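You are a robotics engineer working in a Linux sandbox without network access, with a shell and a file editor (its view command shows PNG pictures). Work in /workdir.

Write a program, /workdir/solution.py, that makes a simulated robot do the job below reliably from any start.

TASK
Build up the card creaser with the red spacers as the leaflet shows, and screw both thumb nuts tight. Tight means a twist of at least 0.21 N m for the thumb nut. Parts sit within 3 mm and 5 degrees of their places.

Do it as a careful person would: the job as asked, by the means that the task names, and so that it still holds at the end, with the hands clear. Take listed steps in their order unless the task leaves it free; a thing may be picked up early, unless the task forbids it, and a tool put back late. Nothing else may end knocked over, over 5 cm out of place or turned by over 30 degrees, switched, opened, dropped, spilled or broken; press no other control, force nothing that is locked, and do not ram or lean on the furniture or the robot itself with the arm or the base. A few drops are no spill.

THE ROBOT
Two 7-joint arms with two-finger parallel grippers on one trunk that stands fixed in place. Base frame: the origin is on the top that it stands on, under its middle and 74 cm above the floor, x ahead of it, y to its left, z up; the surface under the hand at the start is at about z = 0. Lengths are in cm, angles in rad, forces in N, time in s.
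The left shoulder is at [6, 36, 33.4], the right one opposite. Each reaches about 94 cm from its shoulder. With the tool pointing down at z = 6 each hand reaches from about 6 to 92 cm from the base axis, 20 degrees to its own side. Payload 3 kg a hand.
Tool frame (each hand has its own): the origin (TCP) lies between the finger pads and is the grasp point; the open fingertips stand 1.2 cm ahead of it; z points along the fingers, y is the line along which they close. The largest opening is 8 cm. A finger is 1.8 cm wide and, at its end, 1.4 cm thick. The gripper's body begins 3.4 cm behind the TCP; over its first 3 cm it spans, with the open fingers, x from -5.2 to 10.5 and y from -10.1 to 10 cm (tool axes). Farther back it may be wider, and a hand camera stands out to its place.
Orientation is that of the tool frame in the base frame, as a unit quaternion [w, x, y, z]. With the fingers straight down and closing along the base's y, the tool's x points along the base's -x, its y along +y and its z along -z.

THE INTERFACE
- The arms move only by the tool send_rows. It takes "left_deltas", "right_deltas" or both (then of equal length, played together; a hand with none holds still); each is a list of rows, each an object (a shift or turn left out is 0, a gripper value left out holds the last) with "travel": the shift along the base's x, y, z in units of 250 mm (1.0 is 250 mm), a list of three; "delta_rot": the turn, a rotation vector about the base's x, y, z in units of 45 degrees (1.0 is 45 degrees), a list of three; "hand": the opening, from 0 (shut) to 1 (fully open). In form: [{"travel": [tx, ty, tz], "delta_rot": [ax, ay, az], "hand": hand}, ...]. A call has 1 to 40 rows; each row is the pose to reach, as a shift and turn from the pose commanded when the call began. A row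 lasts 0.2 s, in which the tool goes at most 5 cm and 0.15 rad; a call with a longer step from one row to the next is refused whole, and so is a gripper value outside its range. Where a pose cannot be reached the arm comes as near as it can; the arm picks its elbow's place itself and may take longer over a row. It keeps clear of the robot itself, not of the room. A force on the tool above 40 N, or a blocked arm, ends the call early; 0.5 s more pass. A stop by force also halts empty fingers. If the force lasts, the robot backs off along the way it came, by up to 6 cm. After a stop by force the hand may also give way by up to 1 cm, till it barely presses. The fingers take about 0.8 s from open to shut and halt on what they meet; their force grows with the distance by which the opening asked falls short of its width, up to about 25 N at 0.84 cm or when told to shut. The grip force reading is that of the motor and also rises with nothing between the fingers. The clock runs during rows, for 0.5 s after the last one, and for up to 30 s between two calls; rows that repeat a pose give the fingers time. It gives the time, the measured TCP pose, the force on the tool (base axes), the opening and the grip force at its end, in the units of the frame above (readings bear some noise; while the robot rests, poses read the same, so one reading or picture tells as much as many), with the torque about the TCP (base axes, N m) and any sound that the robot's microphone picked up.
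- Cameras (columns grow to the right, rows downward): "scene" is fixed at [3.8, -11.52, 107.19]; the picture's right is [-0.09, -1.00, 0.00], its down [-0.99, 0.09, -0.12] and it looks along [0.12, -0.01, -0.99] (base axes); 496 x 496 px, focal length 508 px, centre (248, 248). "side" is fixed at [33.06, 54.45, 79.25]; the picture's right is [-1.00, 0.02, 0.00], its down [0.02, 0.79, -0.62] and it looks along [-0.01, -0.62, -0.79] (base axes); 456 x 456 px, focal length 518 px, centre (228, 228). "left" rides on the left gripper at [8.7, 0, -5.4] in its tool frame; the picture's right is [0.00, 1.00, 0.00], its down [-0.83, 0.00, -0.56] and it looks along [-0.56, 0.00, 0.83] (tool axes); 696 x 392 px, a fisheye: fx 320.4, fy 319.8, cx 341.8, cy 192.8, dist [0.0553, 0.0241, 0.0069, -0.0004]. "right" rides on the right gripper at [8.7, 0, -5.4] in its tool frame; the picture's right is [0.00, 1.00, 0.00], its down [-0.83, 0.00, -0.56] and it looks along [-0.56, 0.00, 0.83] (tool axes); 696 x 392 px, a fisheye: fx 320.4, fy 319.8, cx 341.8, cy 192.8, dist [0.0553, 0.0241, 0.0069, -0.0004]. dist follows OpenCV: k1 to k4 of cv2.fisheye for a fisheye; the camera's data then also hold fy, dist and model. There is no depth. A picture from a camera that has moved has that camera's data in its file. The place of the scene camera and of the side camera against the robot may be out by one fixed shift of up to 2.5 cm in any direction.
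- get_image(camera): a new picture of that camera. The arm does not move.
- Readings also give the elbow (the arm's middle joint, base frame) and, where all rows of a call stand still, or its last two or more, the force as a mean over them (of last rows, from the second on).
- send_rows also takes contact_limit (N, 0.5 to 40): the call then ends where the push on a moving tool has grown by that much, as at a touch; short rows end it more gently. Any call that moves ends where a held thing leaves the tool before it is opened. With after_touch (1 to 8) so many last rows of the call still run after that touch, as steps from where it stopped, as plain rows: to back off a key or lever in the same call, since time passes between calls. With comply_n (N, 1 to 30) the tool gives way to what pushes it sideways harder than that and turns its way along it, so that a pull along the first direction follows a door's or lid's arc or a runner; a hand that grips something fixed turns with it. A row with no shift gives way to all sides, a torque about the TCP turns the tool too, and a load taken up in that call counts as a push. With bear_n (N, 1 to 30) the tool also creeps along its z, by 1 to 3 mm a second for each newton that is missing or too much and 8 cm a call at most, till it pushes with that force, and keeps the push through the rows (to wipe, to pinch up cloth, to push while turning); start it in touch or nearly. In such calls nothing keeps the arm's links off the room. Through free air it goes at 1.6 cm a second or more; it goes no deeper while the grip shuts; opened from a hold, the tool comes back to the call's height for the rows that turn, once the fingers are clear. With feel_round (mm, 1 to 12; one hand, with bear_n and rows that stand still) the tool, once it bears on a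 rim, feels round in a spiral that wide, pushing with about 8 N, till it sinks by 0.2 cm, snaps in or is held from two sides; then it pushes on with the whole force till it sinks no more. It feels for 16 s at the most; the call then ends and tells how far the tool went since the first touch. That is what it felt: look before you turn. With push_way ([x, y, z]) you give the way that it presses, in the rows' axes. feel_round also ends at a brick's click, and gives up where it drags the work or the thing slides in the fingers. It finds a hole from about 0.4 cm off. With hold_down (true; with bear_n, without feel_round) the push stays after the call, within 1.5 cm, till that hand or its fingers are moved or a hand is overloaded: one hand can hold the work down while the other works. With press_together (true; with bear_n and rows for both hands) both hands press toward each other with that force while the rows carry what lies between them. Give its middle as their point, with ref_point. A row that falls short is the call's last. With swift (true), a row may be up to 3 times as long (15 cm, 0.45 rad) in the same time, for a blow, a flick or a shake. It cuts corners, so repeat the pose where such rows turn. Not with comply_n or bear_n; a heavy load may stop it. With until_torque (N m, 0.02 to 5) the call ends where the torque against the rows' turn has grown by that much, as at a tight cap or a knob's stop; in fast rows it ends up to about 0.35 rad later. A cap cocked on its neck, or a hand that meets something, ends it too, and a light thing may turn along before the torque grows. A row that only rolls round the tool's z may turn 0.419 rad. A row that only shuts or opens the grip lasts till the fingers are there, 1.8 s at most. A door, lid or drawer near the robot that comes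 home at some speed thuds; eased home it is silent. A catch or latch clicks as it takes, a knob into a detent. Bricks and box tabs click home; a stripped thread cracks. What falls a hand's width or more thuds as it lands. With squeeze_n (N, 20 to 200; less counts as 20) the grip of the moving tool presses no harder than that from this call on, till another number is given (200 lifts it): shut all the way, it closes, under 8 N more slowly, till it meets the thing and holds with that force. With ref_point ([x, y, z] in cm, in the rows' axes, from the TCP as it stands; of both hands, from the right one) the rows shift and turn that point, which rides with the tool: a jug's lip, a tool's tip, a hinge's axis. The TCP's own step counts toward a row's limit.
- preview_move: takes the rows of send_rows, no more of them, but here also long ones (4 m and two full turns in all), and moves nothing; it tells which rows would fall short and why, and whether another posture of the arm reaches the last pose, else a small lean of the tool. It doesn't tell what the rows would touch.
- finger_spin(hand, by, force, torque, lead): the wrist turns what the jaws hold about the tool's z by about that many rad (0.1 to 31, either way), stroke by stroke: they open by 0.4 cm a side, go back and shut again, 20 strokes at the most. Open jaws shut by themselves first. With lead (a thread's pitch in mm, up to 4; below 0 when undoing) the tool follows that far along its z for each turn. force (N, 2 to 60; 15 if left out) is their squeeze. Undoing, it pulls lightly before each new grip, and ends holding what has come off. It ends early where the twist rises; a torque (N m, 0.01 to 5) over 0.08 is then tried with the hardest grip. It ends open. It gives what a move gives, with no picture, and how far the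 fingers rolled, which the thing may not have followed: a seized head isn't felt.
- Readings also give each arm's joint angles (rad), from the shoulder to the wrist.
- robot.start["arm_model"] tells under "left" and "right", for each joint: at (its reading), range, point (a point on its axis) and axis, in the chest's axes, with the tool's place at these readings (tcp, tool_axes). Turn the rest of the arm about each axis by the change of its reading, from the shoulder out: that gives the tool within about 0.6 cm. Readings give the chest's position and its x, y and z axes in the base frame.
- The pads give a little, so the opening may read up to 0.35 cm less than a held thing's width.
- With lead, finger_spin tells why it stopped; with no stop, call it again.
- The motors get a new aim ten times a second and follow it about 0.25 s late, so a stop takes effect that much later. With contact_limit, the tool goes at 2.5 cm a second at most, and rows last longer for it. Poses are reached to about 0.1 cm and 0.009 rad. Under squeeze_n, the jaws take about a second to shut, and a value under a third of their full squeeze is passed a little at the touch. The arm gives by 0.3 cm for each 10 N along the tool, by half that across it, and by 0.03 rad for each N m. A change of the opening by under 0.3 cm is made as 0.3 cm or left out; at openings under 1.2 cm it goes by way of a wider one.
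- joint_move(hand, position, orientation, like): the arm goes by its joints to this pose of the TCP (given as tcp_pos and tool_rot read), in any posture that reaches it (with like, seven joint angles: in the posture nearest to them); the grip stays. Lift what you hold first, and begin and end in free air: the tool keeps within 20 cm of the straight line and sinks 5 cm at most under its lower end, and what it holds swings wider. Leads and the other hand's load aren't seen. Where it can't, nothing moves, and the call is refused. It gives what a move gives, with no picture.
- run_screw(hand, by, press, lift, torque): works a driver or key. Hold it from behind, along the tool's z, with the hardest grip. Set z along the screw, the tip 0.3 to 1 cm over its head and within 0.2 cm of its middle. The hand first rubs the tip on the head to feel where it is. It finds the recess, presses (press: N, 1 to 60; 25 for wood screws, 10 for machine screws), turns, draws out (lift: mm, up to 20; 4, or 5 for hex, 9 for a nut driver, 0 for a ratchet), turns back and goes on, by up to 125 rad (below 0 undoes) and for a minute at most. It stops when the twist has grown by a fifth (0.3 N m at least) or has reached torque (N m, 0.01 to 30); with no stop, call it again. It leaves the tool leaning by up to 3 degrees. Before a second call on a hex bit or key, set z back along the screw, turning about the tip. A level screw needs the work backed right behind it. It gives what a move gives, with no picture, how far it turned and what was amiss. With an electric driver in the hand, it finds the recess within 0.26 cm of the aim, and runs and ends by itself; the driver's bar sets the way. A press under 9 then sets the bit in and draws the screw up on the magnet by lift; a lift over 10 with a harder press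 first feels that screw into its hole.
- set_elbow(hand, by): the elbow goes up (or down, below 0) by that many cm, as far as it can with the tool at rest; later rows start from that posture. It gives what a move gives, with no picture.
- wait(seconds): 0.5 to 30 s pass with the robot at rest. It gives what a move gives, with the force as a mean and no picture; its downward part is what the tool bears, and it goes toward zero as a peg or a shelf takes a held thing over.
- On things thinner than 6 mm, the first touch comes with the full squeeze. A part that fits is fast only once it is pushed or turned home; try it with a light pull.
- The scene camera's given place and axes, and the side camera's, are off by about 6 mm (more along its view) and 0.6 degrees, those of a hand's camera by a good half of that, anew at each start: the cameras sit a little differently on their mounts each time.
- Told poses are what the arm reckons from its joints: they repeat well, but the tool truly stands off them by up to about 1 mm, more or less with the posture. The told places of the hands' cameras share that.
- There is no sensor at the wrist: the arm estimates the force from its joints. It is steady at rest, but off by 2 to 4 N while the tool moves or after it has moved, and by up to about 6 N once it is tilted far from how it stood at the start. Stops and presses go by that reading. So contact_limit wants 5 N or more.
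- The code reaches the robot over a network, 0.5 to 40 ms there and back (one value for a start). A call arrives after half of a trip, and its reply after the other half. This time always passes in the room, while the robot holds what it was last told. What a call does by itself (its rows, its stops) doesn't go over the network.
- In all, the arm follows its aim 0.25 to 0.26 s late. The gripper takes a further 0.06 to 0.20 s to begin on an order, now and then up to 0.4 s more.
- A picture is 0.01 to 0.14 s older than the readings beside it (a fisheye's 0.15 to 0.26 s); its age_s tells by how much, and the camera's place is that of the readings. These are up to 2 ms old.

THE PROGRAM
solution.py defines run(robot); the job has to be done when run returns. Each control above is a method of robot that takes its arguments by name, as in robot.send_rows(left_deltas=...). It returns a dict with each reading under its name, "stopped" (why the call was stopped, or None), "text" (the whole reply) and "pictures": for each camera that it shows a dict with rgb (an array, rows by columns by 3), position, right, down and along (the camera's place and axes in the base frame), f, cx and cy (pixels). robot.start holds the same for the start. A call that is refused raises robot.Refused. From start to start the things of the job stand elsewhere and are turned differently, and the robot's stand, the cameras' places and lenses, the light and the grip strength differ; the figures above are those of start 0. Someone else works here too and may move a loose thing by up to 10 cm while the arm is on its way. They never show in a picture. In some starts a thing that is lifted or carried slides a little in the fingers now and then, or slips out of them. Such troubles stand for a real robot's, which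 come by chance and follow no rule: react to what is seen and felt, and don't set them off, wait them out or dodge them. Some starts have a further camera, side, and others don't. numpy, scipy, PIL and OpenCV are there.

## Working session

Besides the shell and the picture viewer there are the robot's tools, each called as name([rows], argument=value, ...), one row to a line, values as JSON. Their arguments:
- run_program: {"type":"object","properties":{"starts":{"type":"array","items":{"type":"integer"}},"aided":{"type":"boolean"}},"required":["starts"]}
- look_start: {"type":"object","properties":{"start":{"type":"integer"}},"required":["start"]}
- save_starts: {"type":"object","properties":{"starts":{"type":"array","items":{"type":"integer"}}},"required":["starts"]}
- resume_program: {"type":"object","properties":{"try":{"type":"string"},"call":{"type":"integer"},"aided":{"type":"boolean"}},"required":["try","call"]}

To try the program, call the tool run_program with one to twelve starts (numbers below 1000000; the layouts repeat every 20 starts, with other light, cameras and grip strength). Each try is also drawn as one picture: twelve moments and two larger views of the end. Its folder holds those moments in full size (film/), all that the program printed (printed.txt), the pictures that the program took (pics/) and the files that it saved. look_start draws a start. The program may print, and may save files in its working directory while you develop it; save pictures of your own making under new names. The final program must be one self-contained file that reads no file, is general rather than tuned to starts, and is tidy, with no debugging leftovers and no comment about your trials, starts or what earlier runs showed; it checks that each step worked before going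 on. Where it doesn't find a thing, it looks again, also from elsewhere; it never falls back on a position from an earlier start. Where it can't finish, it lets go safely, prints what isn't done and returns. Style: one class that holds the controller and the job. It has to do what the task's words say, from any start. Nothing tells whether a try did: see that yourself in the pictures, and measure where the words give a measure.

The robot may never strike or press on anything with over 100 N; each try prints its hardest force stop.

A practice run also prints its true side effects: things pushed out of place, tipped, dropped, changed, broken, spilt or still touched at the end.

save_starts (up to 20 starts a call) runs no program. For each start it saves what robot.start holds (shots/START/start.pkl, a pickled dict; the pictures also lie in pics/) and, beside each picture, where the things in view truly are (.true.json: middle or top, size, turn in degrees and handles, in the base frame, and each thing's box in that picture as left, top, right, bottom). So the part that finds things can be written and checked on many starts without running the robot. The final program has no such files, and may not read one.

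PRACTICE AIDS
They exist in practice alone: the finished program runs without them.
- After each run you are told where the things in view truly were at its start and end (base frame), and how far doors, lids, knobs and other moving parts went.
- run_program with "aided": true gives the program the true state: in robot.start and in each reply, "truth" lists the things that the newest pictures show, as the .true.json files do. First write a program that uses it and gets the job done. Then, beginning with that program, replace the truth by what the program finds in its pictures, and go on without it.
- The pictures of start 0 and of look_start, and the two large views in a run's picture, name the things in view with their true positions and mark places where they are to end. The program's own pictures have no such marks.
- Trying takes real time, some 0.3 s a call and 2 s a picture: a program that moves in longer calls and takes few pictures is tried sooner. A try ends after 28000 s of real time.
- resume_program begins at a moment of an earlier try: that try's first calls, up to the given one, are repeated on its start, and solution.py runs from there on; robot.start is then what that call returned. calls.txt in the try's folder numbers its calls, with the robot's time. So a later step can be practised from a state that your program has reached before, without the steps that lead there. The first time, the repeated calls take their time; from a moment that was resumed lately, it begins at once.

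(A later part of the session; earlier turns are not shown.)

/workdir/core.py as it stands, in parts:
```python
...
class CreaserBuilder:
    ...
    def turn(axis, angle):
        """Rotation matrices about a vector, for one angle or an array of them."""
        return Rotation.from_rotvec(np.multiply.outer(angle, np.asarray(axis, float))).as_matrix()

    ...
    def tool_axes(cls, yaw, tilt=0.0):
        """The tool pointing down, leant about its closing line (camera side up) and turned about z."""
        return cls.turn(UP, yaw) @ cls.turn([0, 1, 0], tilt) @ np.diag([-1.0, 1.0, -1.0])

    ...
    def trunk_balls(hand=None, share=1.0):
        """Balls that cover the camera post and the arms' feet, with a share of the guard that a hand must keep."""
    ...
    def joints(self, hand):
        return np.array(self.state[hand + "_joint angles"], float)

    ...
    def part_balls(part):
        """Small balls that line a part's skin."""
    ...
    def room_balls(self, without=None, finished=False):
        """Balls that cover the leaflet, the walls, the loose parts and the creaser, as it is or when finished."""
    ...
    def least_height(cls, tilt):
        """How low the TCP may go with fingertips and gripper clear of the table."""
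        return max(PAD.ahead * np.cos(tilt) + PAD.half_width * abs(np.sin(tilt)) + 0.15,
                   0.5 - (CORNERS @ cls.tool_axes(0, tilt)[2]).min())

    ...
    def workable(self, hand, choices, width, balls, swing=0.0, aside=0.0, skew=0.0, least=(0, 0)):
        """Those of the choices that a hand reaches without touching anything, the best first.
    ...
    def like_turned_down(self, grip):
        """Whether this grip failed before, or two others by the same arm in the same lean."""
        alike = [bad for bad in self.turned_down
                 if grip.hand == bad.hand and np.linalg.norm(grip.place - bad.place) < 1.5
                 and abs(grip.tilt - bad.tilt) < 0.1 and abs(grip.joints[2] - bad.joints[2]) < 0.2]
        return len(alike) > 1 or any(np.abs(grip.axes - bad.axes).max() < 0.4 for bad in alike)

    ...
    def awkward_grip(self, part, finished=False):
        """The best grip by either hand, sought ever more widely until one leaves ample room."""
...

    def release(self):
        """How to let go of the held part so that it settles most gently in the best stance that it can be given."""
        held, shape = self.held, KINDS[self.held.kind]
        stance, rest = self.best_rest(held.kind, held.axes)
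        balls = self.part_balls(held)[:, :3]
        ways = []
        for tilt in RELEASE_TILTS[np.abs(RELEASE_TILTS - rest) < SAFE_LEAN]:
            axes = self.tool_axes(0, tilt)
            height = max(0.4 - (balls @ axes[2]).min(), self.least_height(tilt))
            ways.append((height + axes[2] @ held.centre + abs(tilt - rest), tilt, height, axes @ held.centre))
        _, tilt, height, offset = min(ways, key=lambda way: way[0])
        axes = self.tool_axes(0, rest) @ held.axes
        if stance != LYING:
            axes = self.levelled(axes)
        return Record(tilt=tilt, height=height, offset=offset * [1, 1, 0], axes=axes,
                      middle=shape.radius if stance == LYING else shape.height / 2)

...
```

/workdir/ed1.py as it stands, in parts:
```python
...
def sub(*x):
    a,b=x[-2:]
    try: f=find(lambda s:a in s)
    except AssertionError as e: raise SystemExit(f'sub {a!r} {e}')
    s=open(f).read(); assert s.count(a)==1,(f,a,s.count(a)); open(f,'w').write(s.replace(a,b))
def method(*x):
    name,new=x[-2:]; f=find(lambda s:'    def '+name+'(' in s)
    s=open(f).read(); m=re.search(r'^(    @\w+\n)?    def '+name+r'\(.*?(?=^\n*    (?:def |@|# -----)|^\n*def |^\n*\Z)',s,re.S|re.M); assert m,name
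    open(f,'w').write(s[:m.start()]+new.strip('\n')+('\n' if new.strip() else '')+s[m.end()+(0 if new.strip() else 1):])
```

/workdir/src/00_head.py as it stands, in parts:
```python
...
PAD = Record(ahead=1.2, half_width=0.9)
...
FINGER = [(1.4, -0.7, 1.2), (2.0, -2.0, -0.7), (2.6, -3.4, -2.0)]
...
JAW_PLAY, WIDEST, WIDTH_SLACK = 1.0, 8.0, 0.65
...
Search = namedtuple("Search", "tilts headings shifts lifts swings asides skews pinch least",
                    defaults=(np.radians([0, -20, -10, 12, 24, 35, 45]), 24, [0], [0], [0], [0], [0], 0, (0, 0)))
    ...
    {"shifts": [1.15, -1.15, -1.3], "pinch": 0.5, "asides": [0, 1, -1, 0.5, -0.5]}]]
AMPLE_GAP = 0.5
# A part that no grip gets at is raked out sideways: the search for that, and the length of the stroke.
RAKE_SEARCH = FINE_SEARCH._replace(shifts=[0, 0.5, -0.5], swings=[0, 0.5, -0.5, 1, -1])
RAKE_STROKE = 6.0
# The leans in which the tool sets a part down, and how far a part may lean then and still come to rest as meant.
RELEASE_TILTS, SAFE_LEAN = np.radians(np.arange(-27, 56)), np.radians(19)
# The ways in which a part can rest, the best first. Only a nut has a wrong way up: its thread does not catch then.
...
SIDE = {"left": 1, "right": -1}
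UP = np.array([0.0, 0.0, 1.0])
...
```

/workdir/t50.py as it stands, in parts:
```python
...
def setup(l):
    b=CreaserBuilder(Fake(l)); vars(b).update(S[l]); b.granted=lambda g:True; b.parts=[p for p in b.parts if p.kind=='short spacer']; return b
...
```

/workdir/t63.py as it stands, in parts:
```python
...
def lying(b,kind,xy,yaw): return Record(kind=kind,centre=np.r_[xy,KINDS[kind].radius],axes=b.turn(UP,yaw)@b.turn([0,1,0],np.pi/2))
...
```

```bash
cd /workdir && cat src/40_job.py
```

```text
    # ---------------------------------------------------------------- handling parts

    def approach(self, way):
        """Takes the tool to where it looks at a grip from, or sets a part down from."""
        self.make_way_for(way.hand)
        try:
            self.travel(way.hand, way.place - APPROACH * way.axes[:, 2], way.axes, way.joints)
        except Setback:
            self.turned_down.append(way)
            raise

    def lower(self, way, place, axes):
        """Feels its way from there to the table, if the robot agrees, and returns how far it fell short."""
        if "every row is in reach" not in self.preview(way.hand, self.rows(way.hand, place, axes, step=0.4)):
            self.turned_down.append(way)
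            raise Setback(f"the {way.hand} hand cannot get down to {np.round(place)}")
        for _ in range(2):
            self.move(way.hand, place, axes, step=0.4, contact_limit=8)
            short = np.linalg.norm(self.pose(way.hand)[0] - place)
            if short < 0.25:
                break
        return short

    def back_off(self, hand):
        place, axes = self.commanded[hand]
        self.move(hand, place - APPROACH * axes[:, 2], step=1.5)

    def check_hold(self):
        """Makes sure that the jaws still stand at the width of the part that they took."""
        if abs(self.opening(self.held.hand) - self.held.width) > WIDTH_SLACK:
            raise self.loss()

    def take(self, part, grip):
        """Closes the jaws on a part and notes how it sits between them."""
        hand, self.last_kind = grip.hand, part.kind
        loose = 0 if self.upright(part) else 0.1
        turns = [loose, loose, 0.1 if part.kind == "bridge" else loose]
        self.set_jaws(hand, grip.opening)
        self.approach(grip)
        far = self.look(hand)
        shifts = [(x, y, 0) for x in (0, 0.5, -0.5) for y in (0, 0.5, -0.5)]
        seen = self.seek(far, part, [0.3, 0.3, loose * (abs(part.axes[2, 2]) > 0.1), *turns], shifts)
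        if seen.merit < CLOSE_MERIT:
            self.in_doubt = True
            self.turned_down.append(grip)
            self.phantoms.append(part.centre)
            raise Setback(f"the {part.kind} is no longer where it was")
        turn = self.turn(UP, (self.bearing(seen) - self.bearing(part) + np.pi / 2) % np.pi - np.pi / 2)
        short = self.lower(grip, seen.centre + turn @ (grip.place - part.centre), turn @ grip.axes)
        self.in_doubt = True
        near = self.look(hand)
        seen = self.fit([far, near], seen, [0.2, 0.2, 0.1, *turns], (6, 3, 2))
        agreement = max(seen.agreement[1], self.fit([near], seen, [0.2, 0.2, 0.2, *turns], (6, 3, 2)).agreement[0])
        if short > 0.25 or agreement < 0.4:
            self.turned_down.append(grip)
            self.back_off(hand)
            raise Setback(f"the {part.kind} is not between the fingers")
        self.set_jaws(hand, 0)
        view = self.look(hand)
        if abs(self.opening(hand) - grip.width) > WIDTH_SLACK:
            self.turned_down.append(grip)
            self.set_jaws(hand, grip.opening)
            self.back_off(hand)
            raise Setback(f"the jaws did not close on the {part.kind}")
        place, axes = self.pose(hand)
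        turn = self.turn(UP, grip.skew)
        seen.centre, seen.axes = place + axes @ ((turn @ (seen.centre - place)) @ axes * [1, 0, 1]), turn @ seen.axes
        gripped = self.fit([view], seen, [0.1, 0.1, loose, *turns], (6, 3, 2))
        self.held = Record(kind=part.kind, hand=hand, centre=((seen.centre + gripped.centre) / 2 - place) @ axes,
                           axes=axes.T @ gripped.axes, width=grip.width, agreement=gripped.agreement[0])
        self.parts = [other for other in self.parts if other is not part]
        self.in_doubt = False

    def inspect_hold(self):
        """Looks whether the held part has slid in the fingers, and notes where it is now."""
        held = self.held
        view = self.look(held.hand)
        self.check_hold()
        place, axes = self.pose(held.hand)
        expected = Record(kind=held.kind, centre=place + axes @ held.centre, axes=axes @ held.axes)
        seen = self.fit([view], expected, [0, 0.05, 0.2, 0, 0.1, 0], (6, 3, 2), axes)
        slide = (seen.centre - expected.centre) @ axes
        if (np.linalg.norm(slide) > 0.2 or abs(slide[2]) > 0.08 or np.abs(seen.axes - expected.axes).max() > 0.025
                or seen.agreement[0] < 0.8 * held.agreement):
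            shifts = [(x, 0, z) for x in (0, 0.35, -0.35) for z in (0, 0.3, 0.6, 0.9, -0.3)]
            seen = self.seek(view, expected, IN_PADS, shifts, axes)
            held.centre, held.axes = (seen.centre - place) @ axes, axes.T @ seen.axes

    def let_go(self):
        held, self.held = self.held, None
        self.set_jaws(held.hand, held.width + JAW_PLAY)

    def set_down(self):
        """Puts the held part on a free spot and looks where it has come to rest."""
        self.inspect_hold()
        way, moved = self.open_spot()
        self.approach(way)
        self.lower(way, way.place, way.axes)
        self.check_hold()
        self.let_go()
        self.parts.append(moved)
        self.back_off(way.hand)
        shifts = [(x, y, 0) for x in np.linspace(-1.8, 1.8, 7) for y in (0, 0.6, -0.6)]
        turning = 0.1 * (moved.kind == "bridge" or not self.upright(moved))
        seen = self.seek(self.look(way.hand), moved, [0.3, 0.3, 0, 0, 0, turning], shifts, self.turn(UP, way.yaw))
        if seen.merit < CLOSE_MERIT:
            self.in_doubt = True
            raise Setback(f"the {moved.kind} is not where it was put")
        moved.centre, moved.axes = seen.centre, seen.axes

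    def bring_out(self, part, grip):
        """Moves a part that lies awkwardly to an open spot, and turns it toward standing as it should."""
        self.take(part, grip)
        self.back_off(grip.hand)
        self.set_down()

    def clear_tight_spots(self):
        """Brings out the parts that the growing stacks would shut in, and those that the robot barely gets at."""
        for part in list(self.parts):
            if (part.kind == "short spacer" or len(self.turned_down) > 2 or self.over(part, self.next_seat())
                    or self.ready(part, finished=True)):
                continue
            later = self.awkward_grip(part, finished=True)
            if later is None or later.gap < AMPLE_GAP:
                now = self.awkward_grip(part)
                if now is not None and (later is None or later.guard <= later.gap or now.gap > later.gap + 0.05):
                    self.bring_out(part, now)

    def fetch(self, seat):
        """Takes hold of a part for a seat from straight above, bringing one out or turning it first if need be."""
        for _ in range(4):
            parts = [part for part in self.parts if part.kind == seat.kind]
            parts = [part for part in parts if self.over(part, seat)] or parts
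            ways = [(part, grip) for part in parts if self.stance(part.kind, part.axes[2, 2]) == STANDING
                    for grip in self.grips(part, self.fitters(seat.sides))[:1]]
            if ways:
                part, grip = max(ways, key=lambda way: min(way[1].gap, 0.8)
                                 - 0.05 * np.linalg.norm(way[0].centre - seat.centre))
                self.take(part, grip)
                return part
            ways = [(part, grip) for part in parts for grip in [self.awkward_grip(part)] if grip is not None]
            if not ways:
                self.turned_down, self.in_doubt = [], True
                self.phantoms += [part.centre for part in parts]
                raise Setback(f"no hand gets at a {seat.kind}" if parts else f"no {seat.kind} is to be seen")
            self.bring_out(*max(ways, key=lambda way: way[1].score))
        raise Setback(f"no {seat.kind} can be taken from above")

    @staticmethod
    def over(part, seat):
        return np.linalg.norm((part.centre - seat.centre)[:2]) < 0.6

    # ---------------------------------------------------------------- building

    def seated_pose(self, seat):
        """The tool's pose with the held part on its seat."""
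        held = self.held
        axes = self.fitting_axes(held.hand)
        axes = self.levelled(axes @ held.axes) @ held.axes.T
        if seat.kind == "bridge":
            skew = self.heading(seat.axes[:, 0]) - self.heading(axes @ held.axes[:, 0])
            axes = self.turn(UP, (skew + np.pi / 2) % np.pi - np.pi / 2) @ axes
        return seat.centre + self.aim(held.hand, seat) - axes @ held.centre, axes

    def aim(self, hand, seat):
        return np.mean([self.aims[hand, side] for side in seat.sides], 0)

    def start_thread(self, hand):
        """Turns the held nut a little while bearing on the stud, and tells by a light pull whether it has caught."""
        rows = [{"delta_rot": [0, 0, -k / 8]} for k in range(1, 9)]
        self.call("send_rows", **{hand + "_deltas": rows}, bear_n=4)
        self.commanded[hand] = self.pose(hand)
        return self.move(hand, self.pose(hand)[0] + 0.6 * UP, step=0.06, contact_limit=7) is not None

    def thread_on(self, seat):
        """Lowers the held part onto its shaft as far as the gripper can follow, trying round about if it is blocked."""
        hand = self.held.hand
        foot = seat.centre[2] - KINDS[seat.kind].height / 2
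        place, axes = self.seated_pose(seat)
        self.travel(hand, place + (SHAFT_TIP + 2 - foot) * UP, axes)
        for nudge in NUDGES:
            self.inspect_hold()
            if abs(self.level_tilt(self.held.axes)) > (0.04 if seat.kind == "nut" else 0.15):
                raise Setback(f"the {seat.kind} has turned in the fingers")
            place, axes = self.seated_pose(seat)
            place = place + axes[:, :2] @ nudge
            self.swing_to(hand, self.joints(hand), place + (SHAFT_TIP + 1 - foot) * UP, axes)
            lowest = SHAFT_TIP + 0.5 + HAND_BOXES[0, 5] + 7 * abs(axes[2, 0])
            self.move(hand, np.r_[place[:2], max(place[2], lowest)], step=0.13, contact_limit=FITTING_PUSH)
            self.check_hold()
            reached = foot + self.pose(hand)[0][2] - place[2]
            slid_on = reached < max(foot + 0.35, SHAFT_SHOULDER - 0.5)
            if slid_on if seat.kind != "nut" else not slid_on and self.start_thread(hand):
                return
            self.move(hand, place + (SHAFT_TIP + 1.5 - foot) * UP, step=0.5, contact_limit=15)
            if slid_on:
                self.held.axes = self.held.axes * [1, -1, -1]
                raise Setback("the nut slides over the thread, so it is upside down")
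        raise Setback(f"the {seat.kind} does not go on its shaft")

    def rise(self, hand):
        """Takes the tool straight up, clear of the shafts."""
        place = self.commanded[hand][0]
        self.move(hand, np.r_[place[:2], max(place[2], SHAFT_TIP + 5)], step=1.5)

    def inspect_seat(self, hand, seat):
        """Looks at a seat from two sides, and gives the part that is on it or is stuck above it, if there is one."""
        expected = seat.centre + self.aim(hand, seat)
        self.make_way_for(hand)
        views = []
        for axes in self.turn(UP, SIDE[hand] * np.radians([0, -90, 90])) @ self.fitting_axes(hand):
            if len(views) < 2:
                with suppress(Refusal):
                    self.travel(hand, expected * [1, 1, 0] + (SHAFT_TIP + 5) * UP, axes)
                    views.append(self.look(hand))
        if not views:
            raise Setback(f"the seat of the {seat.kind} cannot be looked at")
        foot = seat.centre[2] - KINDS[seat.kind].height / 2
        guesses = [Record(kind=seat.kind, centre=expected + lift * UP, axes=seat.axes)
                   for lift in (0, 0.4, SHAFT_SHOULDER - foot, SHAFT_TIP - foot) if lift >= 0]
        fits = [self.fit(views, guess, [0.1, 0.1, 0.2, 0, 0, 0], (6, 3, 2)) for guess in guesses]
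        for part in fits:
            part.merit = np.mean([self.merit(view, part) for view in views])
            part.seated = abs(part.centre[2] - expected[2]) < 0.4
        best = max(fits, key=lambda part: part.merit + 0.1 * part.seated)
        return best if best.merit > SEAT_MERIT else None

    def lean_on_nut(self, hand, seat):
        """Turns a nut in slow strokes that are long enough for the pads to slide over its ribs."""
        place = seat.centre + self.aim(hand, seat) + (KINDS["nut"].grip - KINDS["nut"].height / 2) * UP
        for start in (0.6, 0.45, 0.3):
            axes = self.turn(UP, start) @ self.fitting_axes(hand)
            self.move(hand, place, axes)
            self.set_jaws(hand, 0)
            self.move(hand, place, self.turn(UP, -THREAD.stroke) @ axes, roll=0.05, contact_limit=20)
            self.set_jaws(hand, 2 * KINDS["nut"].radius + JAW_PLAY)

    def tighten(self, hand, seat):
        """Runs a nut down to the end of its thread, leans on it, and makes sure that it then takes the twist."""
        rolled, leant = 0.0, False
        for _ in range(9):
            reply = self.call("finger_spin", hand=hand, by=float(np.clip(THREAD.roll - rolled, 3, 18)),
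                              lead=THREAD.pitch_mm, torque=THREAD.twist, force=THREAD.squeeze)
            self.commanded[hand] = self.pose(hand)
            rolled += reply.get("fingers rolled", 0)
            stiff = "twist" in (reply["stopped"] or "")
            if stiff and leant:
                return
            if stiff or rolled > THREAD.roll - 1:
                self.lean_on_nut(hand, seat)
                leant = True
        raise Setback("the nut does not get tight")

    def fill(self, seat):
        """Puts a part on its seat and makes sure that it is there."""
        part = self.fetch(seat)
        hand = self.held.hand
        if not (seat.kind == "nut" and self.over(part, seat) and self.start_thread(hand)):
            self.back_off(hand)
            self.thread_on(seat)
        self.in_doubt = True
        try:
            if seat.kind == "nut":
                self.held = None
                self.tighten(hand, seat)
        finally:
            self.held = None
            self.set_jaws(hand, max(self.opening(hand), 2 * KINDS[seat.kind].radius + JAW_PLAY))
            self.rise(hand)
        part = self.inspect_seat(hand, seat)
        if part is None or not part.seated:
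            raise Setback(f"the {seat.kind} is not on its seat")
        seat.filled, self.in_doubt = True, False

    def next_seat(self):
        return next((seat for seat in self.seats if not seat.filled), None)

    def take_stock(self):
        """Finds out how things stand, at the start and after a setback: on the table, and on the next seat."""
        started = bool(self.seats)
        self.park()
        self.survey()
        seat = self.next_seat()
        if started and seat is not None and seat.kind in self.missing():
            part = self.inspect_seat(self.fitters(seat.sides)[0], seat)
            if part is not None and part.seated and seat.kind != "nut":
                seat.filled = True
            elif part is not None:
                self.parts.append(part)
        self.in_doubt = False
        self.clear_tight_spots()

    def recover(self):
        """Frees the hand after a setback: a part that is still held is stood on the table."""
        if self.held is not None:
            self.set_down()

    def withdraw(self):
        """Leaves the hands empty and clear. A part without a free spot is lowered where it is and let go."""
        try:
            self.recover()
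        except Setback:
            if self.held is not None:
                hand = self.held.hand
                with suppress(Setback):
                    self.move(hand, self.pose(hand)[0] * [1, 1, 0], step=0.5, contact_limit=8)
                    self.let_go()
                    self.back_off(hand)
        with suppress(Setback):
            self.park()

    def build(self):
        while self.setbacks < TRIES and not (self.seats and self.seats[-1].filled):
            try:
                self.recover()
                if self.in_doubt:
                    self.take_stock()
                self.fill(self.next_seat())
                self.setbacks = 0
            except Setback as setback:
                print(f"Setback: {setback}.")
                self.setbacks += 1
        self.withdraw()
        undone = [seat.kind for seat in self.seats if not seat.filled]
        if undone or not self.seats:
            print("Not done:", ", ".join(undone) or "anything")
        else:
            print("The creaser is built and both nuts are tight.")


def run(robot):
    CreaserBuilder(robot).build()
```

```bash
cd /workdir && cat src/35_survey.py; cat t65.py; cat t63.py; cat t50.py; cat devwrap.py; cat dev.py; cat ed1.py
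```

```text
    # ---------------------------------------------------------------- taking stock

    def look_round(self, posts):
        """Pictures from those of the posts that each hand can get to."""
        views = []
        for hand in sorted(SIDE, key=lambda hand: SIDE[hand] * self.pose(hand)[0][1]):
            self.make_way_for(hand)
            for post in posts:
                try:
                    self.take_post(hand, post)
                except Setback:
                    continue
                views.append(self.look(hand))
        return views

    def find_base(self, views):
        """The creaser's base with the yellow dot on its +y side. The cameras' mounts are fitted along with it."""
        yaws = np.arange(20) * np.pi / 20
        stencils = [self.stencil(*PLATE[:2], yaw) for yaw in yaws]
        for place, number in self.peaks(views, "green", PLATE[2], stencils, 0.3)[:2]:
            for yaw in (yaws[number], yaws[number] - np.pi):
                guess = Record(kind="base", centre=np.r_[place, PLATE[2] / 2], axes=self.turn(UP, yaw))
                base = self.fit(views, guess, [1, 1, 0, 0, 0, 0.1], (12, 8, 5, 3, 2), calibrate=True)
                dot = base.centre + base.axes @ [DOT.x, SHAFT_Y, PLATE[2] / 2]
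                yellow = [self.likeness(self.sample(view.image, self.project(view, dot[None, None])), "yellow").item()
                          for view in views]
                if sorted(yellow)[-2] > 0.5 and np.sort(base.agreement)[-2] > 0.5:
                    return base
        return None

    def take_aim(self, views):
        """Looks at the base from close by, to fit the mounts and to learn where each hand has each shaft."""
        views, sights = list(views), {}
        for hand in sorted(SIDE, key=lambda hand: SIDE[hand] * self.pose(hand)[0][1]):
            self.make_way_for(hand)
            axes = self.fitting_axes(hand)
            stops = [(side, self.shaft(side) * [1, 1, 0] + (SHAFT_TIP + above) * UP, axes)
                     for side in (0, 1) if self.serves(hand, side) for above in (12, 3.8)]
            for turned in self.turn(UP, np.radians([-90, 0, 90])) @ axes:
                places = self.base.centre * [1, 1, 0] + (SHAFT_TIP + 5.5) * UP + VIEW_SHIFTS @ turned[:, :2].T
                reached = self.inverse(hand, places, np.array([turned] * len(places)))[1]
                stops += [(None, place, turned) for place in places[reached][:1]]
            for side, place, axes in stops:
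                try:
                    self.travel(hand, place, axes)
                except Setback:
                    continue
                views.append(self.look(hand))
                if side is not None and place[2] < SHAFT_TIP + 4:
                    sights[hand, side] = views[-1]
        self.base = self.fit(views, self.base, [1, 1, 0, 0, 0, 0.1], (24, 16, 10, 6, 4, 2, 2), calibrate=True)
        fits = {key: self.fit([view], self.base, [0.1, 0.1, 0.1, 0, 0, 0], (3, 2)) for key, view in sights.items()}
        self.aims = {key: fit.centre - self.base.centre for key, fit in fits.items() if fit.agreement[0] > 0.3}
        if not self.fitters():
            raise Setback("no hand has a good view of both shafts")
        self.lay_out_seats()

    def wanted(self, kind):
        """How many loose parts of a kind there should be."""
        if kind == "short spacer":
            return 2
        return sum(seat.kind == kind and not seat.filled for seat in self.seats)

    def count(self, kind):
        return sum(part.kind == kind for part in self.parts)

    def missing(self):
        return {kind for kind in KINDS if kind != "short spacer" and self.count(kind) < self.wanted(kind)}

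    def overlap(self, part, other):
        """Whether two parts would have to take up the same room."""
        balls = self.part_balls(part)[:, :3]
        for local in ((np.vstack([balls, part.centre]) - other.centre) @ other.axes):
            shape = KINDS[other.kind]
            aside = np.hypot(max(0, abs(local[0]) - shape.reach + shape.radius), local[1])
            if aside < shape.radius - 0.2 and abs(local[2]) < shape.height / 2 - 0.1:
                return True
        return np.linalg.norm(part.centre - other.centre) < 0.9

    def take_in(self, candidates):
        """Keeps the best candidates that are wanted and do not overlap.

        One that still stands where it stood counts more, and one at a place where nothing could be taken less.
        """
        for part in candidates:
            letdowns = sum(np.linalg.norm(part.centre - place) < 0.6 for place in self.phantoms)
            stayed = any(old.kind == part.kind and np.linalg.norm(part.centre - old.centre) < 0.4
                         and self.upright(old) and self.upright(part) for old in self.parts)
            part.rank += -0.1 * letdowns if letdowns else 0.1 * stayed
        self.parts = []
        for part in sorted(candidates, key=lambda part: -part.rank):
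            known = self.parts + [seat for seat in self.seats if seat.filled]
            if (part.merit > LEAST_MERIT and self.count(part.kind) < self.wanted(part.kind)
                    and not any(self.overlap(part, other) for other in known)):
                self.parts.append(part)

    def survey(self):
        """Finds the base, the leaflet and all loose parts, looking from further posts if any is missing."""
        views, fallen = [], {self.last_kind}
        for posts in (LOOKOUTS, MORE_LOOKOUTS):
            views += self.look_round(posts)
            if len(views) < 2:
                continue
            if not self.seats:
                self.base = self.find_base(views)
                self.leaflet = self.base and self.find_leaflet(views)
                if self.leaflet is None:
                    continue
                self.take_aim(views)
                self.leaflet = self.find_leaflet(views) or self.leaflet
            self.take_in([part for kind, lying, propped in product(KINDS, (False, True), (False, True))
                          if self.wanted(kind) and (kind in fallen or not (lying or propped))
                          and not (lying and kind == "bridge")
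                          for part in self.candidates(views, kind, lying, propped)])
            unsure = {part.kind for part in self.parts if part.rank < SURE_RANK and not self.upright(part)}
            if not self.missing() and not unsure and self.setbacks < 2:
                return
            fallen |= self.missing() | unsure
        if not self.seats:
            raise Setback("the base or the leaflet is not to be seen")

from t63 import *
b=setup(int(sys.argv[1]))
for i,s in enumerate(b.seats): s.filled=i<10
balls=b.room_balls(); tilts=np.radians([-24,-18,-10,0,10,20,30,40,46,52]); yaws=np.radians(np.arange(0,360,10))
for x in (11,10,9,8,7,6,5,3,1):
    row=[]
    for y in np.arange(9,-10,-1.5):
        if np.hypot(x,y)<5.4: row.append(' '*9); continue
        ch=[]
        for yaw,t,side in product(yaws,tilts,(1,-1)):
            A=b.tool_axes(yaw,t); ch.append((np.array([x,y,b.least_height(t)])-(.8*A[:,2]+side*4.7*A[:,1])*[1,1,0],yaw,t))
        W=[w for h in SIDE for sw in (0,.6,-.6) for w in b.workable(h,ch,7,balls,sw,least=(-.5,-1.2))]
        w=max(W,key=lambda w:w.gap,default=None)
        row.append('%4.1f:%-4d'%(w.gap,sum(v.gap>0 for v in W)) if w else '    #    ')
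    print('%2d'%x,''.join(row),flush=True)
from t50 import *
def lying(b,kind,xy,yaw): return Record(kind=kind,centre=np.r_[xy,KINDS[kind].radius],axes=b.turn(UP,yaw)@b.turn([0,1,0],np.pi/2))
if __name__=='__main__':
  b=setup(0); print(b.base.centre)
  for n,p in ((5,lying(b,'spacer',(7.5,.8),np.radians(27))),(9,lying(b,'collar',(5.5,2.3),np.radians(22))),(9,lying(b,'collar',(5.5,2.3),np.radians(112)))):
    for i,s in enumerate(b.seats): s.filled=i<n
    t=time.time(); W=list(islice(b.rakes(p),400))
    print(p.kind,len(W),time.time()-t)
    for w in W[:2]+sorted(W,key=lambda w:-w.gap)[:3]: print('  ',w.hand,w.place,np.degrees([w.yaw,w.tilt]).round(),w.pull,'gap %.2f guard %.2f score %.2f swing %.1f'%(w.gap,w.guard,w.score,w.joints[2]))
from off import *
import core,sys
S=pickle.load(open('snaps.pkl','rb'))
def setup(l):
    b=CreaserBuilder(Fake(l)); vars(b).update(S[l]); b.granted=lambda g:True; b.parts=[p for p in b.parts if p.kind=='short spacer']; return b
def free(b,p):
    balls=np.vstack([b.room_balls(),b.trunk_balls()]); balls=balls[balls[:,2]-balls[:,3]<2]
    return (np.linalg.norm(balls[:,:2]-p.centre[:2],axis=1)-balls[:,3]).min()-KINDS[p.kind].radius>.5 and b.floor(p.centre[:2])==0
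def rate(b,p,fin,searches):
    for ch,s in searches:
        G=b.grips(p,SIDE,s,fin)
        if G:
            g=max(g.guard for g in G)
            if g>0.0: return ch
    return '?' if G else '#'
if __name__=='__main__':
    l,kind,fin=int(sys.argv[1]),sys.argv[2],int(sys.argv[3]); b=setup(l); t=time.time()
    searches=list(zip('.,o+*AKP',[FROM_ABOVE]+WIDER_SEARCHES+LAST_SEARCHES))
    print(l,kind,fin,b.base.centre)
    for x in np.arange(32,-1,-2):
        print('%3d '%x+''.join(rate(b,p,fin,searches) if free(b,p) else ' ' for y in np.arange(50,-51,-2) for p in[Record(kind=kind,centre=np.array([x,y,KINDS[kind].height/2]),axes=np.eye(3))]),flush=True)
    print(time.time()-t)
import sys; sys.path.insert(0,'/workdir')
import dev
def run(robot): dev.main(robot)
import sys,time,pickle,inspect,traceback,builtins
sys.path.insert(0,'/workdir')
import core
from core import *
from rec import Rec
np.set_printoptions(precision=2,suppress=True,linewidth=200)
TRACE=['survey','take_aim','pick','set_down','bring_out','thread_on','inspect_hold','tighten','height_on_shaft','caught','lower','settle','recover','clear_round_base']
class Dev(CreaserBuilder):
    def __init__(s,robot):
        s.rec=Rec(robot); s.lines=[]; super().__init__(s.rec); s.lines=[]; s.t0=time.time(); s.fits=[]
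        s.rec.info=lambda:dict(mounts=dict(s.mounts),base=s.base,held=s.held and Record(**vars(s.held)),aims=dict(s.aims),seat=sum(x.filled for x in s.seats),snap=pickle.dumps({k:v for k,v in vars(s).items() if k in('mounts','parts','base','leaflet','seats','aims','held','turned_down','in_doubt','commanded','phantoms','last_kind','setbacks')}))
    def say(s,*a): s.lines.append(f"[{s.rec.n} t{s.state['t']:.0f} r{time.time()-s.t0:.0f}] "+' '.join(str(x) for x in a))
    def look(s,hand):
        s.rec.tag=inspect.stack()[1].function; v=super().look(hand); v.n=len(s.rec.log)-1; return v
    def call(s,control,**k):
        r=super().call(control,**k)
        if r.get('stopped') or control=='finger_spin':
            h=k.get('hand') or [x for x in SIDE if x+'_deltas' in k][0]
            s.say('   ',control,'STOP',str(r.get('stopped'))[:70],s.pose(h)[0],r.get(h+'_force'),r.get('fingers rolled',[l for l in r['text'].split('\n') if 'rolled' in l] or ''),'open',s.opening(h))
        snd=[l for l in r.get('text','').split('\n') if l.startswith(('sound','heard'))]
        if snd: s.say('    SOUND',snd)
        return r
    def fit(s,views,part,freedom,reaches=(5,3,2),frame=np.eye(3),calibrate=False):
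        f=super().fit(views,part,freedom,reaches,frame,calibrate); who=inspect.stack()[1].function
        if who in('take','inspect_hold'):
            s.say('    fit',who,[v.n for v in views],f.centre,'d',(f.centre-part.centre)@frame*10,'rot',np.degrees(Rotation.from_matrix(frame.T@f.axes@part.axes.T@frame).as_rotvec()).round(1),f.agreement)
        return f
    def seek(s,view,part,freedom,shifts,frame=np.eye(3)):
        f=super().seek(view,part,freedom,shifts,frame); who=inspect.stack()[1].function
        s.say('    seek',who,view.n,f.centre,'d',(f.centre-part.centre)@frame*10,'rot',np.degrees(Rotation.from_matrix(frame.T@f.axes@part.axes.T@frame).as_rotvec()).round(1),f.agreement,round(f.merit,2)); return f
    def survey(s):
        super().survey(); s.say('SURVEY',s.base.centre,{k[0][0]+str(k[1]):(v*10).round(1).tolist() for k,v in s.aims.items()},'missing',s.missing(),' '.join(f"{p.kind[:3]}{'' if s.upright(p) else '~'}{p.centre[0]:.1f},{p.centre[1]:.1f}/{p.merit:.2f}" for p in s.parts))
    def take(s,part,g):
        s.say('PICK',part.kind,part.centre,g.hand,np.degrees([g.yaw,g.tilt]).round(),'gap %.1f guard %.1f'%(g.gap,g.guard),'up',part.axes[2,2].round(2)); super().take(part,g); s.say('  held',s.held.centre,'open',s.opening(g.hand))
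    def inspect_seat(s,hand,seat):
        p=super().inspect_seat(hand,seat); s.say('  SEAT',seat.kind,p and (((p.centre-seat.centre)*10).round(1).tolist(),p.agreement.round(2).tolist(),round(float(p.merit),2))); return p
    def set_down(s): super().set_down(); s.say("  SETDOWN",s.parts[-1].centre,"up",s.parts[-1].axes[2,2].round(2))
    def thread_on(s,seat):
        super().thread_on(seat); s.say('  ON',seat.kind,seat.sides,s.pose(s.held.hand)[0],'err',(s.pose(s.held.hand)[0]-s.seated_pose(seat)[0])*10)
def main(robot,cls=Dev,job=None):
    b=cls(robot)
    def pr(*a): b.say('>>>',*a); builtins.print(f'[{b.rec.n}]',*a)
    core.print=pr
    try: job(b) if job else b.build()
    except Exception: tb=traceback.format_exc(); b.say(tb); builtins.print(tb[-900:])
    open('trace.txt','w').write('\n'.join(b.lines)+'\n'); b.rec.save(); builtins.print('real %.0f s'%(time.time()-b.t0))
def resumed(robot,layout):
    import pickle
    s=pickle.load(open(f'/workdir/shots/{layout%20}/start.pkl','rb'))
    for k in('arm_model','chest position'): robot.start.setdefault(k,s[k])
    return robot
import re,glob
def find(test):
    fs=[f for f in sorted(glob.glob('src/*.py')) if test(open(f).read())]; assert len(fs)==1,fs; return fs[0]
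def sub(*x):
    a,b=x[-2:]
    try: f=find(lambda s:a in s)
    except AssertionError as e: raise SystemExit(f'sub {a!r} {e}')
    s=open(f).read(); assert s.count(a)==1,(f,a,s.count(a)); open(f,'w').write(s.replace(a,b))
def method(*x):
    name,new=x[-2:]; f=find(lambda s:'    def '+name+'(' in s)
    s=open(f).read(); m=re.search(r'^(    @\w+\n)?    def '+name+r'\(.*?(?=^\n*    (?:def |@|# -----)|^\n*def |^\n*\Z)',s,re.S|re.M); assert m,name
    open(f,'w').write(s[:m.start()]+new.strip('\n')+('\n' if new.strip() else '')+s[m.end()+(0 if new.strip() else 1):])
```

```bash
cd /workdir && cat runs/059_start216/printed.txt | head -40; wc -l runs/059_start216/calls.txt; ls runs/059_start216; ls -d runs/*196*; cat runs/*_start196/printed.txt | head -30; cat build.sh; diff -r src src_final4 | head -70
```

```text
Setback: the spacer slipped out of the fingers.
Setback: no hand gets at a spacer.
Setback: no hand gets at a spacer.
Setback: no hand gets at a spacer.
Setback: no hand gets at a spacer.
Setback: no hand gets at a spacer.
Setback: no hand gets at a spacer.
Setback: no hand gets at a spacer.
Setback: no hand gets at a spacer.
Setback: no hand gets at a spacer.
Setback: no hand gets at a spacer.
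Setback: no hand gets at a spacer.
Not done: spacer, wheel, roller, collar, collar, bridge, nut, nut
715 runs/059_start216/calls.txt
calls.txt
film
film.png
pics
printed.txt
solution.py
runs/047_start196
Setback: the collar slipped out of the fingers.
Setback: the wheel slipped out of the fingers.
Setback: the collar slipped out of the fingers.
Setback: no hand gets at a collar.
Setback: no hand gets at a collar.
Setback: no hand gets at a collar.
Setback: no hand gets at a collar.
Setback: no hand gets at a collar.
Setback: no hand gets at a collar.
Setback: no hand gets at a collar.
Setback: no hand gets at a collar.
Setback: no hand gets at a collar.
Setback: no hand gets at a collar.
Setback: no hand gets at a collar.
Not done: collar, bridge, nut, nut
cat src/*.py > core.py
diff -r src/00_head.py src_final4/00_head.py
84,86d83
< # A part that no grip gets at is raked out sideways: the search for that, and the length of the stroke.
< RAKE_SEARCH = FINE_SEARCH._replace(shifts=[0, 0.5, -0.5], swings=[0, 0.5, -0.5, 1, -1])
< RAKE_STROKE = 6.0
diff -r src/30_plan.py src_final4/30_plan.py
222,249d221
<     def rakes(self, part):
<         """Ways to draw a part toward the open along the closing line of the open jaws, the best first."""
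<         balls, width, search = self.room_balls(without=part), WIDEST - JAW_PLAY, RAKE_SEARCH
<         solid = np.vstack([balls, self.trunk_balls()])
<         skin = self.part_balls(part)[:, :3] - part.centre
<         stroke = np.linspace(0, RAKE_STROKE, 7)[:, None]
<         choices = []
<         for yaw, side in product(np.linspace(0, 2 * np.pi, search.headings, endpoint=False), (1, -1)):
<             ahead, pull, _ = (self.turn(UP, yaw) * [1, side, 1]).T
<             track = part.centre + stroke * pull
<             room = (np.linalg.norm(track[:, None] - solid[:, :3], axis=2) - solid[:, 3]).min(1)
<             if room.min() > min(room[0] - 0.2, KINDS[part.kind].reach) and self.elbow_room(track[-1], solid) > 1.5:
<                 foot = part.centre * [1, 1, 0] + (width / 2 - 0.4 + (skin @ pull).min()) * pull
<                 choices += [(foot + (shift + 0.7 * np.sin(tilt)) * ahead + self.least_height(tilt) * UP, yaw, tilt)
<                             for shift, tilt in product(search.shifts, search.tilts)]
<         for swing, hand in product(search.swings, SIDE) if choices else []:
<             for way in self.workable(hand, choices, width, balls, swing, least=search.least):
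<                 way.pull = way.axes[:, 1] * np.sign((way.place - part.centre) @ way.axes[:, 1])
<                 stops = [(place, way.yaw, way.tilt) for place in way.place + stroke * way.pull]
<                 if (not self.like_turned_down(way)
<                         and len(self.workable(hand, stops, width, balls, swing, least=search.least)) == len(stops)):
<                     yield way
< 
<     @staticmethod
<     def elbow_room(spots, solid):
<         solid = solid[solid[:, 2] - solid[:, 3] < 12]
<         return (np.linalg.norm(spots[..., None, :2] - solid[:, :2], axis=-1) - solid[:, 3]).min(-1)
< 
```

```bash
cd /workdir && cut -c1-150 runs/059_start216/calls.txt | awk 'NR>230 && NR<420' | grep -v -E "wait|get_image" | cut -c1-110 | head -130
```

```text
231 315.6 s send_rows
234 318.6 s joint_move
235 320.2 s joint_move
236 321.8 s joint_move
237 323.4 s joint_move
238 325.6 s joint_move
239 326.7 s send_rows
240 328.3 s joint_move
241 329.9 s joint_move
242 331.3 s joint_move
243 333.0 s joint_move
246 337.8 s joint_move
249 342.0 s joint_move
252 345.1 s joint_move
253 347.1 s joint_move
254 348.8 s joint_move
257 353.6 s joint_move
260 357.8 s joint_move
263 370.6 s joint_move
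264 372.5 s joint_move
265 372.5 s preview_move
266 375.1 s joint_move
269 379.9 s joint_move
272 384.1 s joint_move
275 387.1 s joint_move
276 389.0 s joint_move
277 390.7 s joint_move
280 395.5 s joint_move
283 399.7 s joint_move
286 410.1 s joint_move
289 413.1 s joint_move
292 417.5 s joint_move
293 420.8 s joint_move
296 426.7 s joint_move
297 428.5 s joint_move
298 430.1 s joint_move
299 431.8 s joint_move
302 434.8 s joint_move
305 439.2 s joint_move
306 442.5 s joint_move
309 462.5 s preview_move
310 468.0 s joint_move
311 469.7 s joint_move
314 474.5 s joint_move
317 478.7 s joint_move
320 481.7 s joint_move
321 483.6 s joint_move
322 485.3 s joint_move
325 490.1 s joint_move
328 494.3 s joint_move
331 503.5 s joint_move
334 506.5 s joint_move
337 510.9 s joint_move
338 514.2 s joint_move
341 520.0 s joint_move
342 521.8 s joint_move
343 523.5 s joint_move
344 525.3 s joint_move
347 528.4 s joint_move
350 532.8 s joint_move
351 536.1 s joint_move
354 553.6 s preview_move
355 559.0 s joint_move
356 560.6 s joint_move
359 565.5 s joint_move
362 569.6 s joint_move
365 572.9 s joint_move
366 574.8 s joint_move
367 576.4 s joint_move
370 581.3 s joint_move
373 585.4 s joint_move
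376 594.1 s joint_move
379 597.1 s joint_move
382 601.5 s joint_move
383 604.8 s joint_move
386 610.6 s joint_move
387 612.4 s joint_move
388 614.0 s joint_move
389 615.8 s joint_move
392 618.9 s joint_move
395 623.3 s joint_move
396 626.6 s joint_move
399 649.0 s joint_move
400 649.0 s preview_move
401 651.2 s joint_move
404 656.1 s joint_move
407 660.2 s joint_move
410 663.4 s joint_move
411 665.3 s joint_move
412 667.0 s joint_move
415 671.9 s joint_move
418 676.0 s joint_move
```

```bash
cd /workdir && cp src_final4/*.py src/ && cat > ed34.py <<'EOF'
from ed1 import *
sub('''AMPLE_GAP = 0.5
''','''AMPLE_GAP = 0.5
# A part that no grip gets at is pushed out with a fingertip: the search, the strokes, and the finger's distances
# from the part as it comes down.
PUSH_SEARCH = Search(tilts=np.radians([0, -22, -12, 12, 24, 35, 45]), swings=[0, 0.6, -0.6], least=(0, -0.6))
STROKES, STAND_OFFS = [6.0, 3.5], [0.3, 1.0]
''')
sub('''    def release(self):
''','''    def push_choices(self, part, heading):
        """Poses of the open hand with one fingertip on the table behind a part, as seen along a heading."""
        along = self.turn(UP, heading)[:, 0]
        rear = ((self.part_balls(part)[:, :3] - part.centre) @ along).min() - 0.5
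        yaws = heading + np.linspace(0, 2 * np.pi, PUSH_SEARCH.headings, endpoint=False)
        choices = []
        for tilt, side, stand_off in product(PUSH_SEARCH.tilts, (1, -1), STAND_OFFS):
            tips = self.tool_axes(yaws, tilt) @ [0, side * (WIDEST + FINGER[0][0]) / 2, PAD.ahead / 2]
            places = (part.centre + (rear - PAD.half_width - stand_off) * along - tips) * [1, 1, 0]
            choices += [(place + self.least_height(tilt) * UP, yaw, tilt) for place, yaw in zip(places, yaws)]
        return choices

    def pushes(self, part, length):
        """Workable pushes of one length that take a part away from what hems it in, the best first."""
        width, least = WIDEST - JAW_PLAY, PUSH_SEARCH.least
        others, skin = self.room_balls(without=part), self.part_balls(part)
        solid = np.vstack([others, self.trunk_balls()])
        pushes = []
        for heading in np.linspace(0, 2 * np.pi, 16, endpoint=False):
            track = np.outer(np.linspace(0, length, 7), self.turn(UP, heading)[:, 0])
            room = (np.linalg.norm((track[:, None] + skin[:, :3])[:, :, None] - solid[:, :3], axis=3)
                    - solid[:, 3]).min((1, 2))
            if room.min() < min(room[0], 0.5) - 0.15 or room[-1] < room[0] + 0.3:
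                continue
            choices = self.push_choices(part, heading)
            for hand, swing in product(SIDE, PUSH_SEARCH.swings):
                for way in self.workable(hand, choices, width, np.vstack([others, skin]), swing, least=least)[:10]:
                    stops = [(place, way.yaw, way.tilt) for place in way.place + track]
                    passed = self.workable(hand, stops, width, others, swing, least=least)
                    if len(passed) == len(stops) and not self.like_turned_down(way):
                        square = np.cos(4 * (way.yaw - heading))
                        way.stroke = track[-1]
                        way.score = min(way.score, passed[-1].score) + 0.4 * min(room[-1], 4) + 0.2 * square
                        pushes.append(way)
        return sorted(pushes, key=lambda way: -way.score)

    def release(self):
''')
EOF
python ed34.py && sh build.sh && cat > t66.py <<'EOF'
from t63 import *
b=setup(0); print(b.base.centre)
for n,p in ((5,lying(b,'spacer',(7.5,.8),np.radians(27))),(9,lying(b,'collar',(5.5,2.3),np.radians(22))),(9,lying(b,'collar',(5.5,2.3),np.radians(112)))):
    for i,s in enumerate(b.seats): s.filled=i<n
    for L in STROKES:
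        t=time.time(); W=b.pushes(p,L)
        print(p.kind,L,len(W),time.time()-t)
        for w in W[:4]: print('  ',w.hand,w.place,np.degrees([w.yaw,w.tilt]).round(),w.stroke,'gap %.2f guard %.2f score %.2f swing %.1f'%(w.gap,w.guard,w.score,w.joints[2]))
EOF
export OMP_NUM_THREADS=1; time python t66.py
```

```text
[23.46 -2.97  0.7 ]
spacer 6.0 0 4.305626630783081
spacer 3.5 31 3.8994104862213135
   right [7.74 9.57 1.61] [360.  24.] [-0.  -3.5  0. ] gap 0.99 guard 0.99 score 1.64 swing -0.6
   right [7.74 9.57 1.61] [360.  24.] [-0.  -3.5  0. ] gap 0.99 guard 0.99 score 1.63 swing 0.0
   right [7.74 9.57 1.61] [360.  24.] [-0.  -3.5  0. ] gap 0.99 guard 0.99 score 1.61 swing 0.6
   right [7.84 9.57 1.65] [360.  35.] [-0.  -3.5  0. ] gap 1.02 guard 2.25 score 1.52 swing -0.6
collar 6.0 0 1.4565987586975098
collar 3.5 13 1.4587628841400146
   right [ 4.01 10.15  1.63] [368.  45.] [ 1.34 -3.23  0.  ] gap 0.96 guard 1.24 score 1.20 swing -0.6
   right [ 4.01 10.15  1.63] [368.  45.] [ 1.34 -3.23  0.  ] gap 0.96 guard 1.24 score 1.19 swing 0.0
   right [ 4.01 10.15  1.63] [368.  45.] [ 1.34 -3.23  0.  ] gap 0.96 guard 1.24 score 1.17 swing 0.6
   right [2.8  9.94 1.63] [382.  45.] [ 1.34 -3.23  0.  ] gap 1.67 guard 1.99 score 1.13 swing 0.6
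collar 6.0 0 1.2962181568145752
collar 3.5 12 1.339789867401123
   right [4.31 9.43 1.63] [368.  45.] [ 1.34 -3.23  0.  ] gap 0.36 guard 1.31 score 0.59 swing -0.6
   right [4.31 9.43 1.63] [368.  45.] [ 1.34 -3.23  0.  ] gap 0.36 guard 1.31 score 0.58 swing 0.0
   right [4.31 9.43 1.63] [368.  45.] [ 1.34 -3.23  0.  ] gap 0.36 guard 1.31 score 0.57 swing 0.6
   right [4.23 9.41 1.65] [368.  35.] [ 1.34 -3.23  0.  ] gap 0.13 guard 0.13 score 0.49 swing -0.6
real	0m14.463s
user	0m13.274s
sys	0m0.324s
```

```bash
cd /workdir && cat > ed35.py <<'EOF'
from ed1 import *
method('pushes','''
    def pushes(self, part, length):
        """Workable pushes of one length that take a part away from what hems it in, the best first."""
        others, skin = self.room_balls(without=part), self.part_balls(part)
        solid = np.vstack([others, self.trunk_balls()])
        pushes = []
        for heading in np.linspace(0, 2 * np.pi, 24, endpoint=False):
            track = np.outer(np.linspace(0, length, 7), self.turn(UP, heading)[:, 0])
            room = (np.linalg.norm((track[:, None] + skin[:, :3])[:, :, None] - solid[:, :3], axis=3)
                    - solid[:, 3]).min((1, 2))
            if room.min() < min(room[0], 0.5) - 0.15 or room[-1] < room[0] + 0.3:
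                continue
            for hand, swing in product(SIDE, PUSH_SEARCH.swings):
                choices = [(place + track[-1], yaw, tilt) for place, yaw, tilt in self.push_choices(part, heading)]
                for balls in [others] * (len(track) - 1) + [np.vstack([others, skin])]:
                    ways = choices and self.workable(hand, choices, WIDEST - JAW_PLAY, balls, swing,
                                                     least=PUSH_SEARCH.least)
                    choices = [(way.place - track[1], way.yaw, way.tilt) for way in ways]
                for way in ways:
                    way.stroke = track[-1]
                    way.score += 0.4 * min(room[-1], 4) + 0.2 * np.cos(4 * (way.yaw - heading))
                pushes += [way for way in ways if not self.like_turned_down(way)]
        return sorted(pushes, key=lambda way: -way.score)
''')
EOF
python ed35.py && sh build.sh && cat > t66.py <<'EOF'
from t63 import *
b=setup(0); print(b.base.centre)
for n,p in ((5,lying(b,'spacer',(7.5,.8),np.radians(27))),(9,lying(b,'collar',(5.5,2.3),np.radians(22))),(9,lying(b,'collar',(5.5,2.3),np.radians(112)))):
    for i,s in enumerate(b.seats): s.filled=i<n
    for L in (7,5.5,4.5,3.5):
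        t=time.time(); W=b.pushes(p,L)
        print(p.kind,L,len(W),time.time()-t)
        seen=set()
        for w in W:
            k=tuple(w.stroke.round(1))
            if k in seen: continue
            seen.add(k)
            m=Record(kind=p.kind,centre=p.centre+w.stroke*(1-.6/L),axes=p.axes); g=b.awkward_grip(m)
            print('  ',w.hand,w.place,np.degrees([w.yaw,w.tilt]).round(),w.stroke,'gap %.2f guard %.2f score %.2f swing %.1f'%(w.gap,w.guard,w.score,w.joints[2]),'then',g and round(g.gap,2))
EOF
export OMP_NUM_THREADS=1; time python t66.py
```

```text
[23.46 -2.97  0.7 ]
spacer 7 0 11.367398262023926
spacer 5.5 6 8.487732887268066
   right [10.08  9.5   1.61] [345.  24.] [-1.42 -5.31  0.  ] gap 0.72 guard 0.72 score 2.02 swing -0.6 then -0.2
spacer 4.5 23 7.503168106079102
   right [7.74 9.57 1.61] [360.  24.] [-0.  -4.5  0. ] gap 0.99 guard 0.99 score 2.48 swing -0.6 then 0.55
   right [8.1  8.78 1.65] [345.  35.] [ 1.16 -4.35  0.  ] gap 0.23 guard 0.24 score 1.64 swing -0.6 then 0.68
spacer 3.5 55 7.542129039764404
   right [6.5  9.47 1.6 ] [555. -22.] [-0.  -3.5  0. ] gap 1.45 guard 1.45 score 2.48 swing 0.0 then 0.22
   right [6.9  9.03 1.65] [360.  35.] [ 0.91 -3.38  0.  ] gap 0.37 guard 1.48 score 1.70 swing -0.6 then 0.16
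   right [6.16 8.41 1.65] [360.  35.] [ 1.75 -3.03  0.  ] gap 0.23 guard 0.88 score 1.57 swing -0.6 then 0.3
   right [5.13 8.21 1.65] [360.  35.] [ 2.47 -2.47  0.  ] gap 0.03 guard 0.03 score 1.53 swing -0.6 then -0.06
collar 7 0 13.280182123184204
collar 5.5 6 10.239036560058594
   right [4.22 9.95 1.63] [360.  45.] [ 2.75 -4.76  0.  ] gap 0.12 guard 0.48 score 1.56 swing -0.6 then None
collar 4.5 28 9.184293746948242
   right [ 3.81 10.24  1.63] [375.  45.] [ 1.16 -4.35  0.  ] gap 1.75 guard 1.92 score 2.44 swing 0.6 then None
   right [2.99 9.9  1.63] [375.  45.] [ 2.25 -3.9   0.  ] gap 0.92 guard 1.24 score 2.18 swing 0.0 then None
collar 3.5 14 6.373799800872803
   right [2.99 9.9  1.63] [375.  45.] [ 1.75 -3.03  0.  ] gap 0.92 guard 1.24 score 2.05 swing 0.0 then None
collar 7 0 12.902601480484009
collar 5.5 6 10.156489372253418
   left [6.94 5.24 1.63] [360.  45.] [-2.75  4.76  0.  ] gap 0.19 guard 0.19 score 1.21 swing -0.6 then None
collar 4.5 18 9.31847596168518
   right [5.22 9.63 1.63] [360.  45.] [ 1.16 -4.35  0.  ] gap 0.34 guard 1.30 score 1.28 swing -0.6 then None
   left [6.94 5.24 1.63] [360.  45.] [-2.25  3.9   0.  ] gap 0.19 guard 0.19 score 0.92 swing -0.6 then None
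collar 3.5 36 7.804063558578491
   right [3.99 9.58 1.63] [375.  45.] [ 0.91 -3.38  0.  ] gap 1.09 guard 1.92 score 1.78 swing 0.0 then None
   right [3.33 9.32 1.63] [375.  45.] [ 1.75 -3.03  0.  ] gap 0.73 guard 0.73 score 1.61 swing 0.0 then None
   right [6.86 5.24 1.65] [360.  35.] [-1.75  3.03  0.  ] gap 0.19 guard 0.19 score 0.82 swing -0.6 then None
real	1m57.373s
user	1m54.744s
sys	0m0.988s
```

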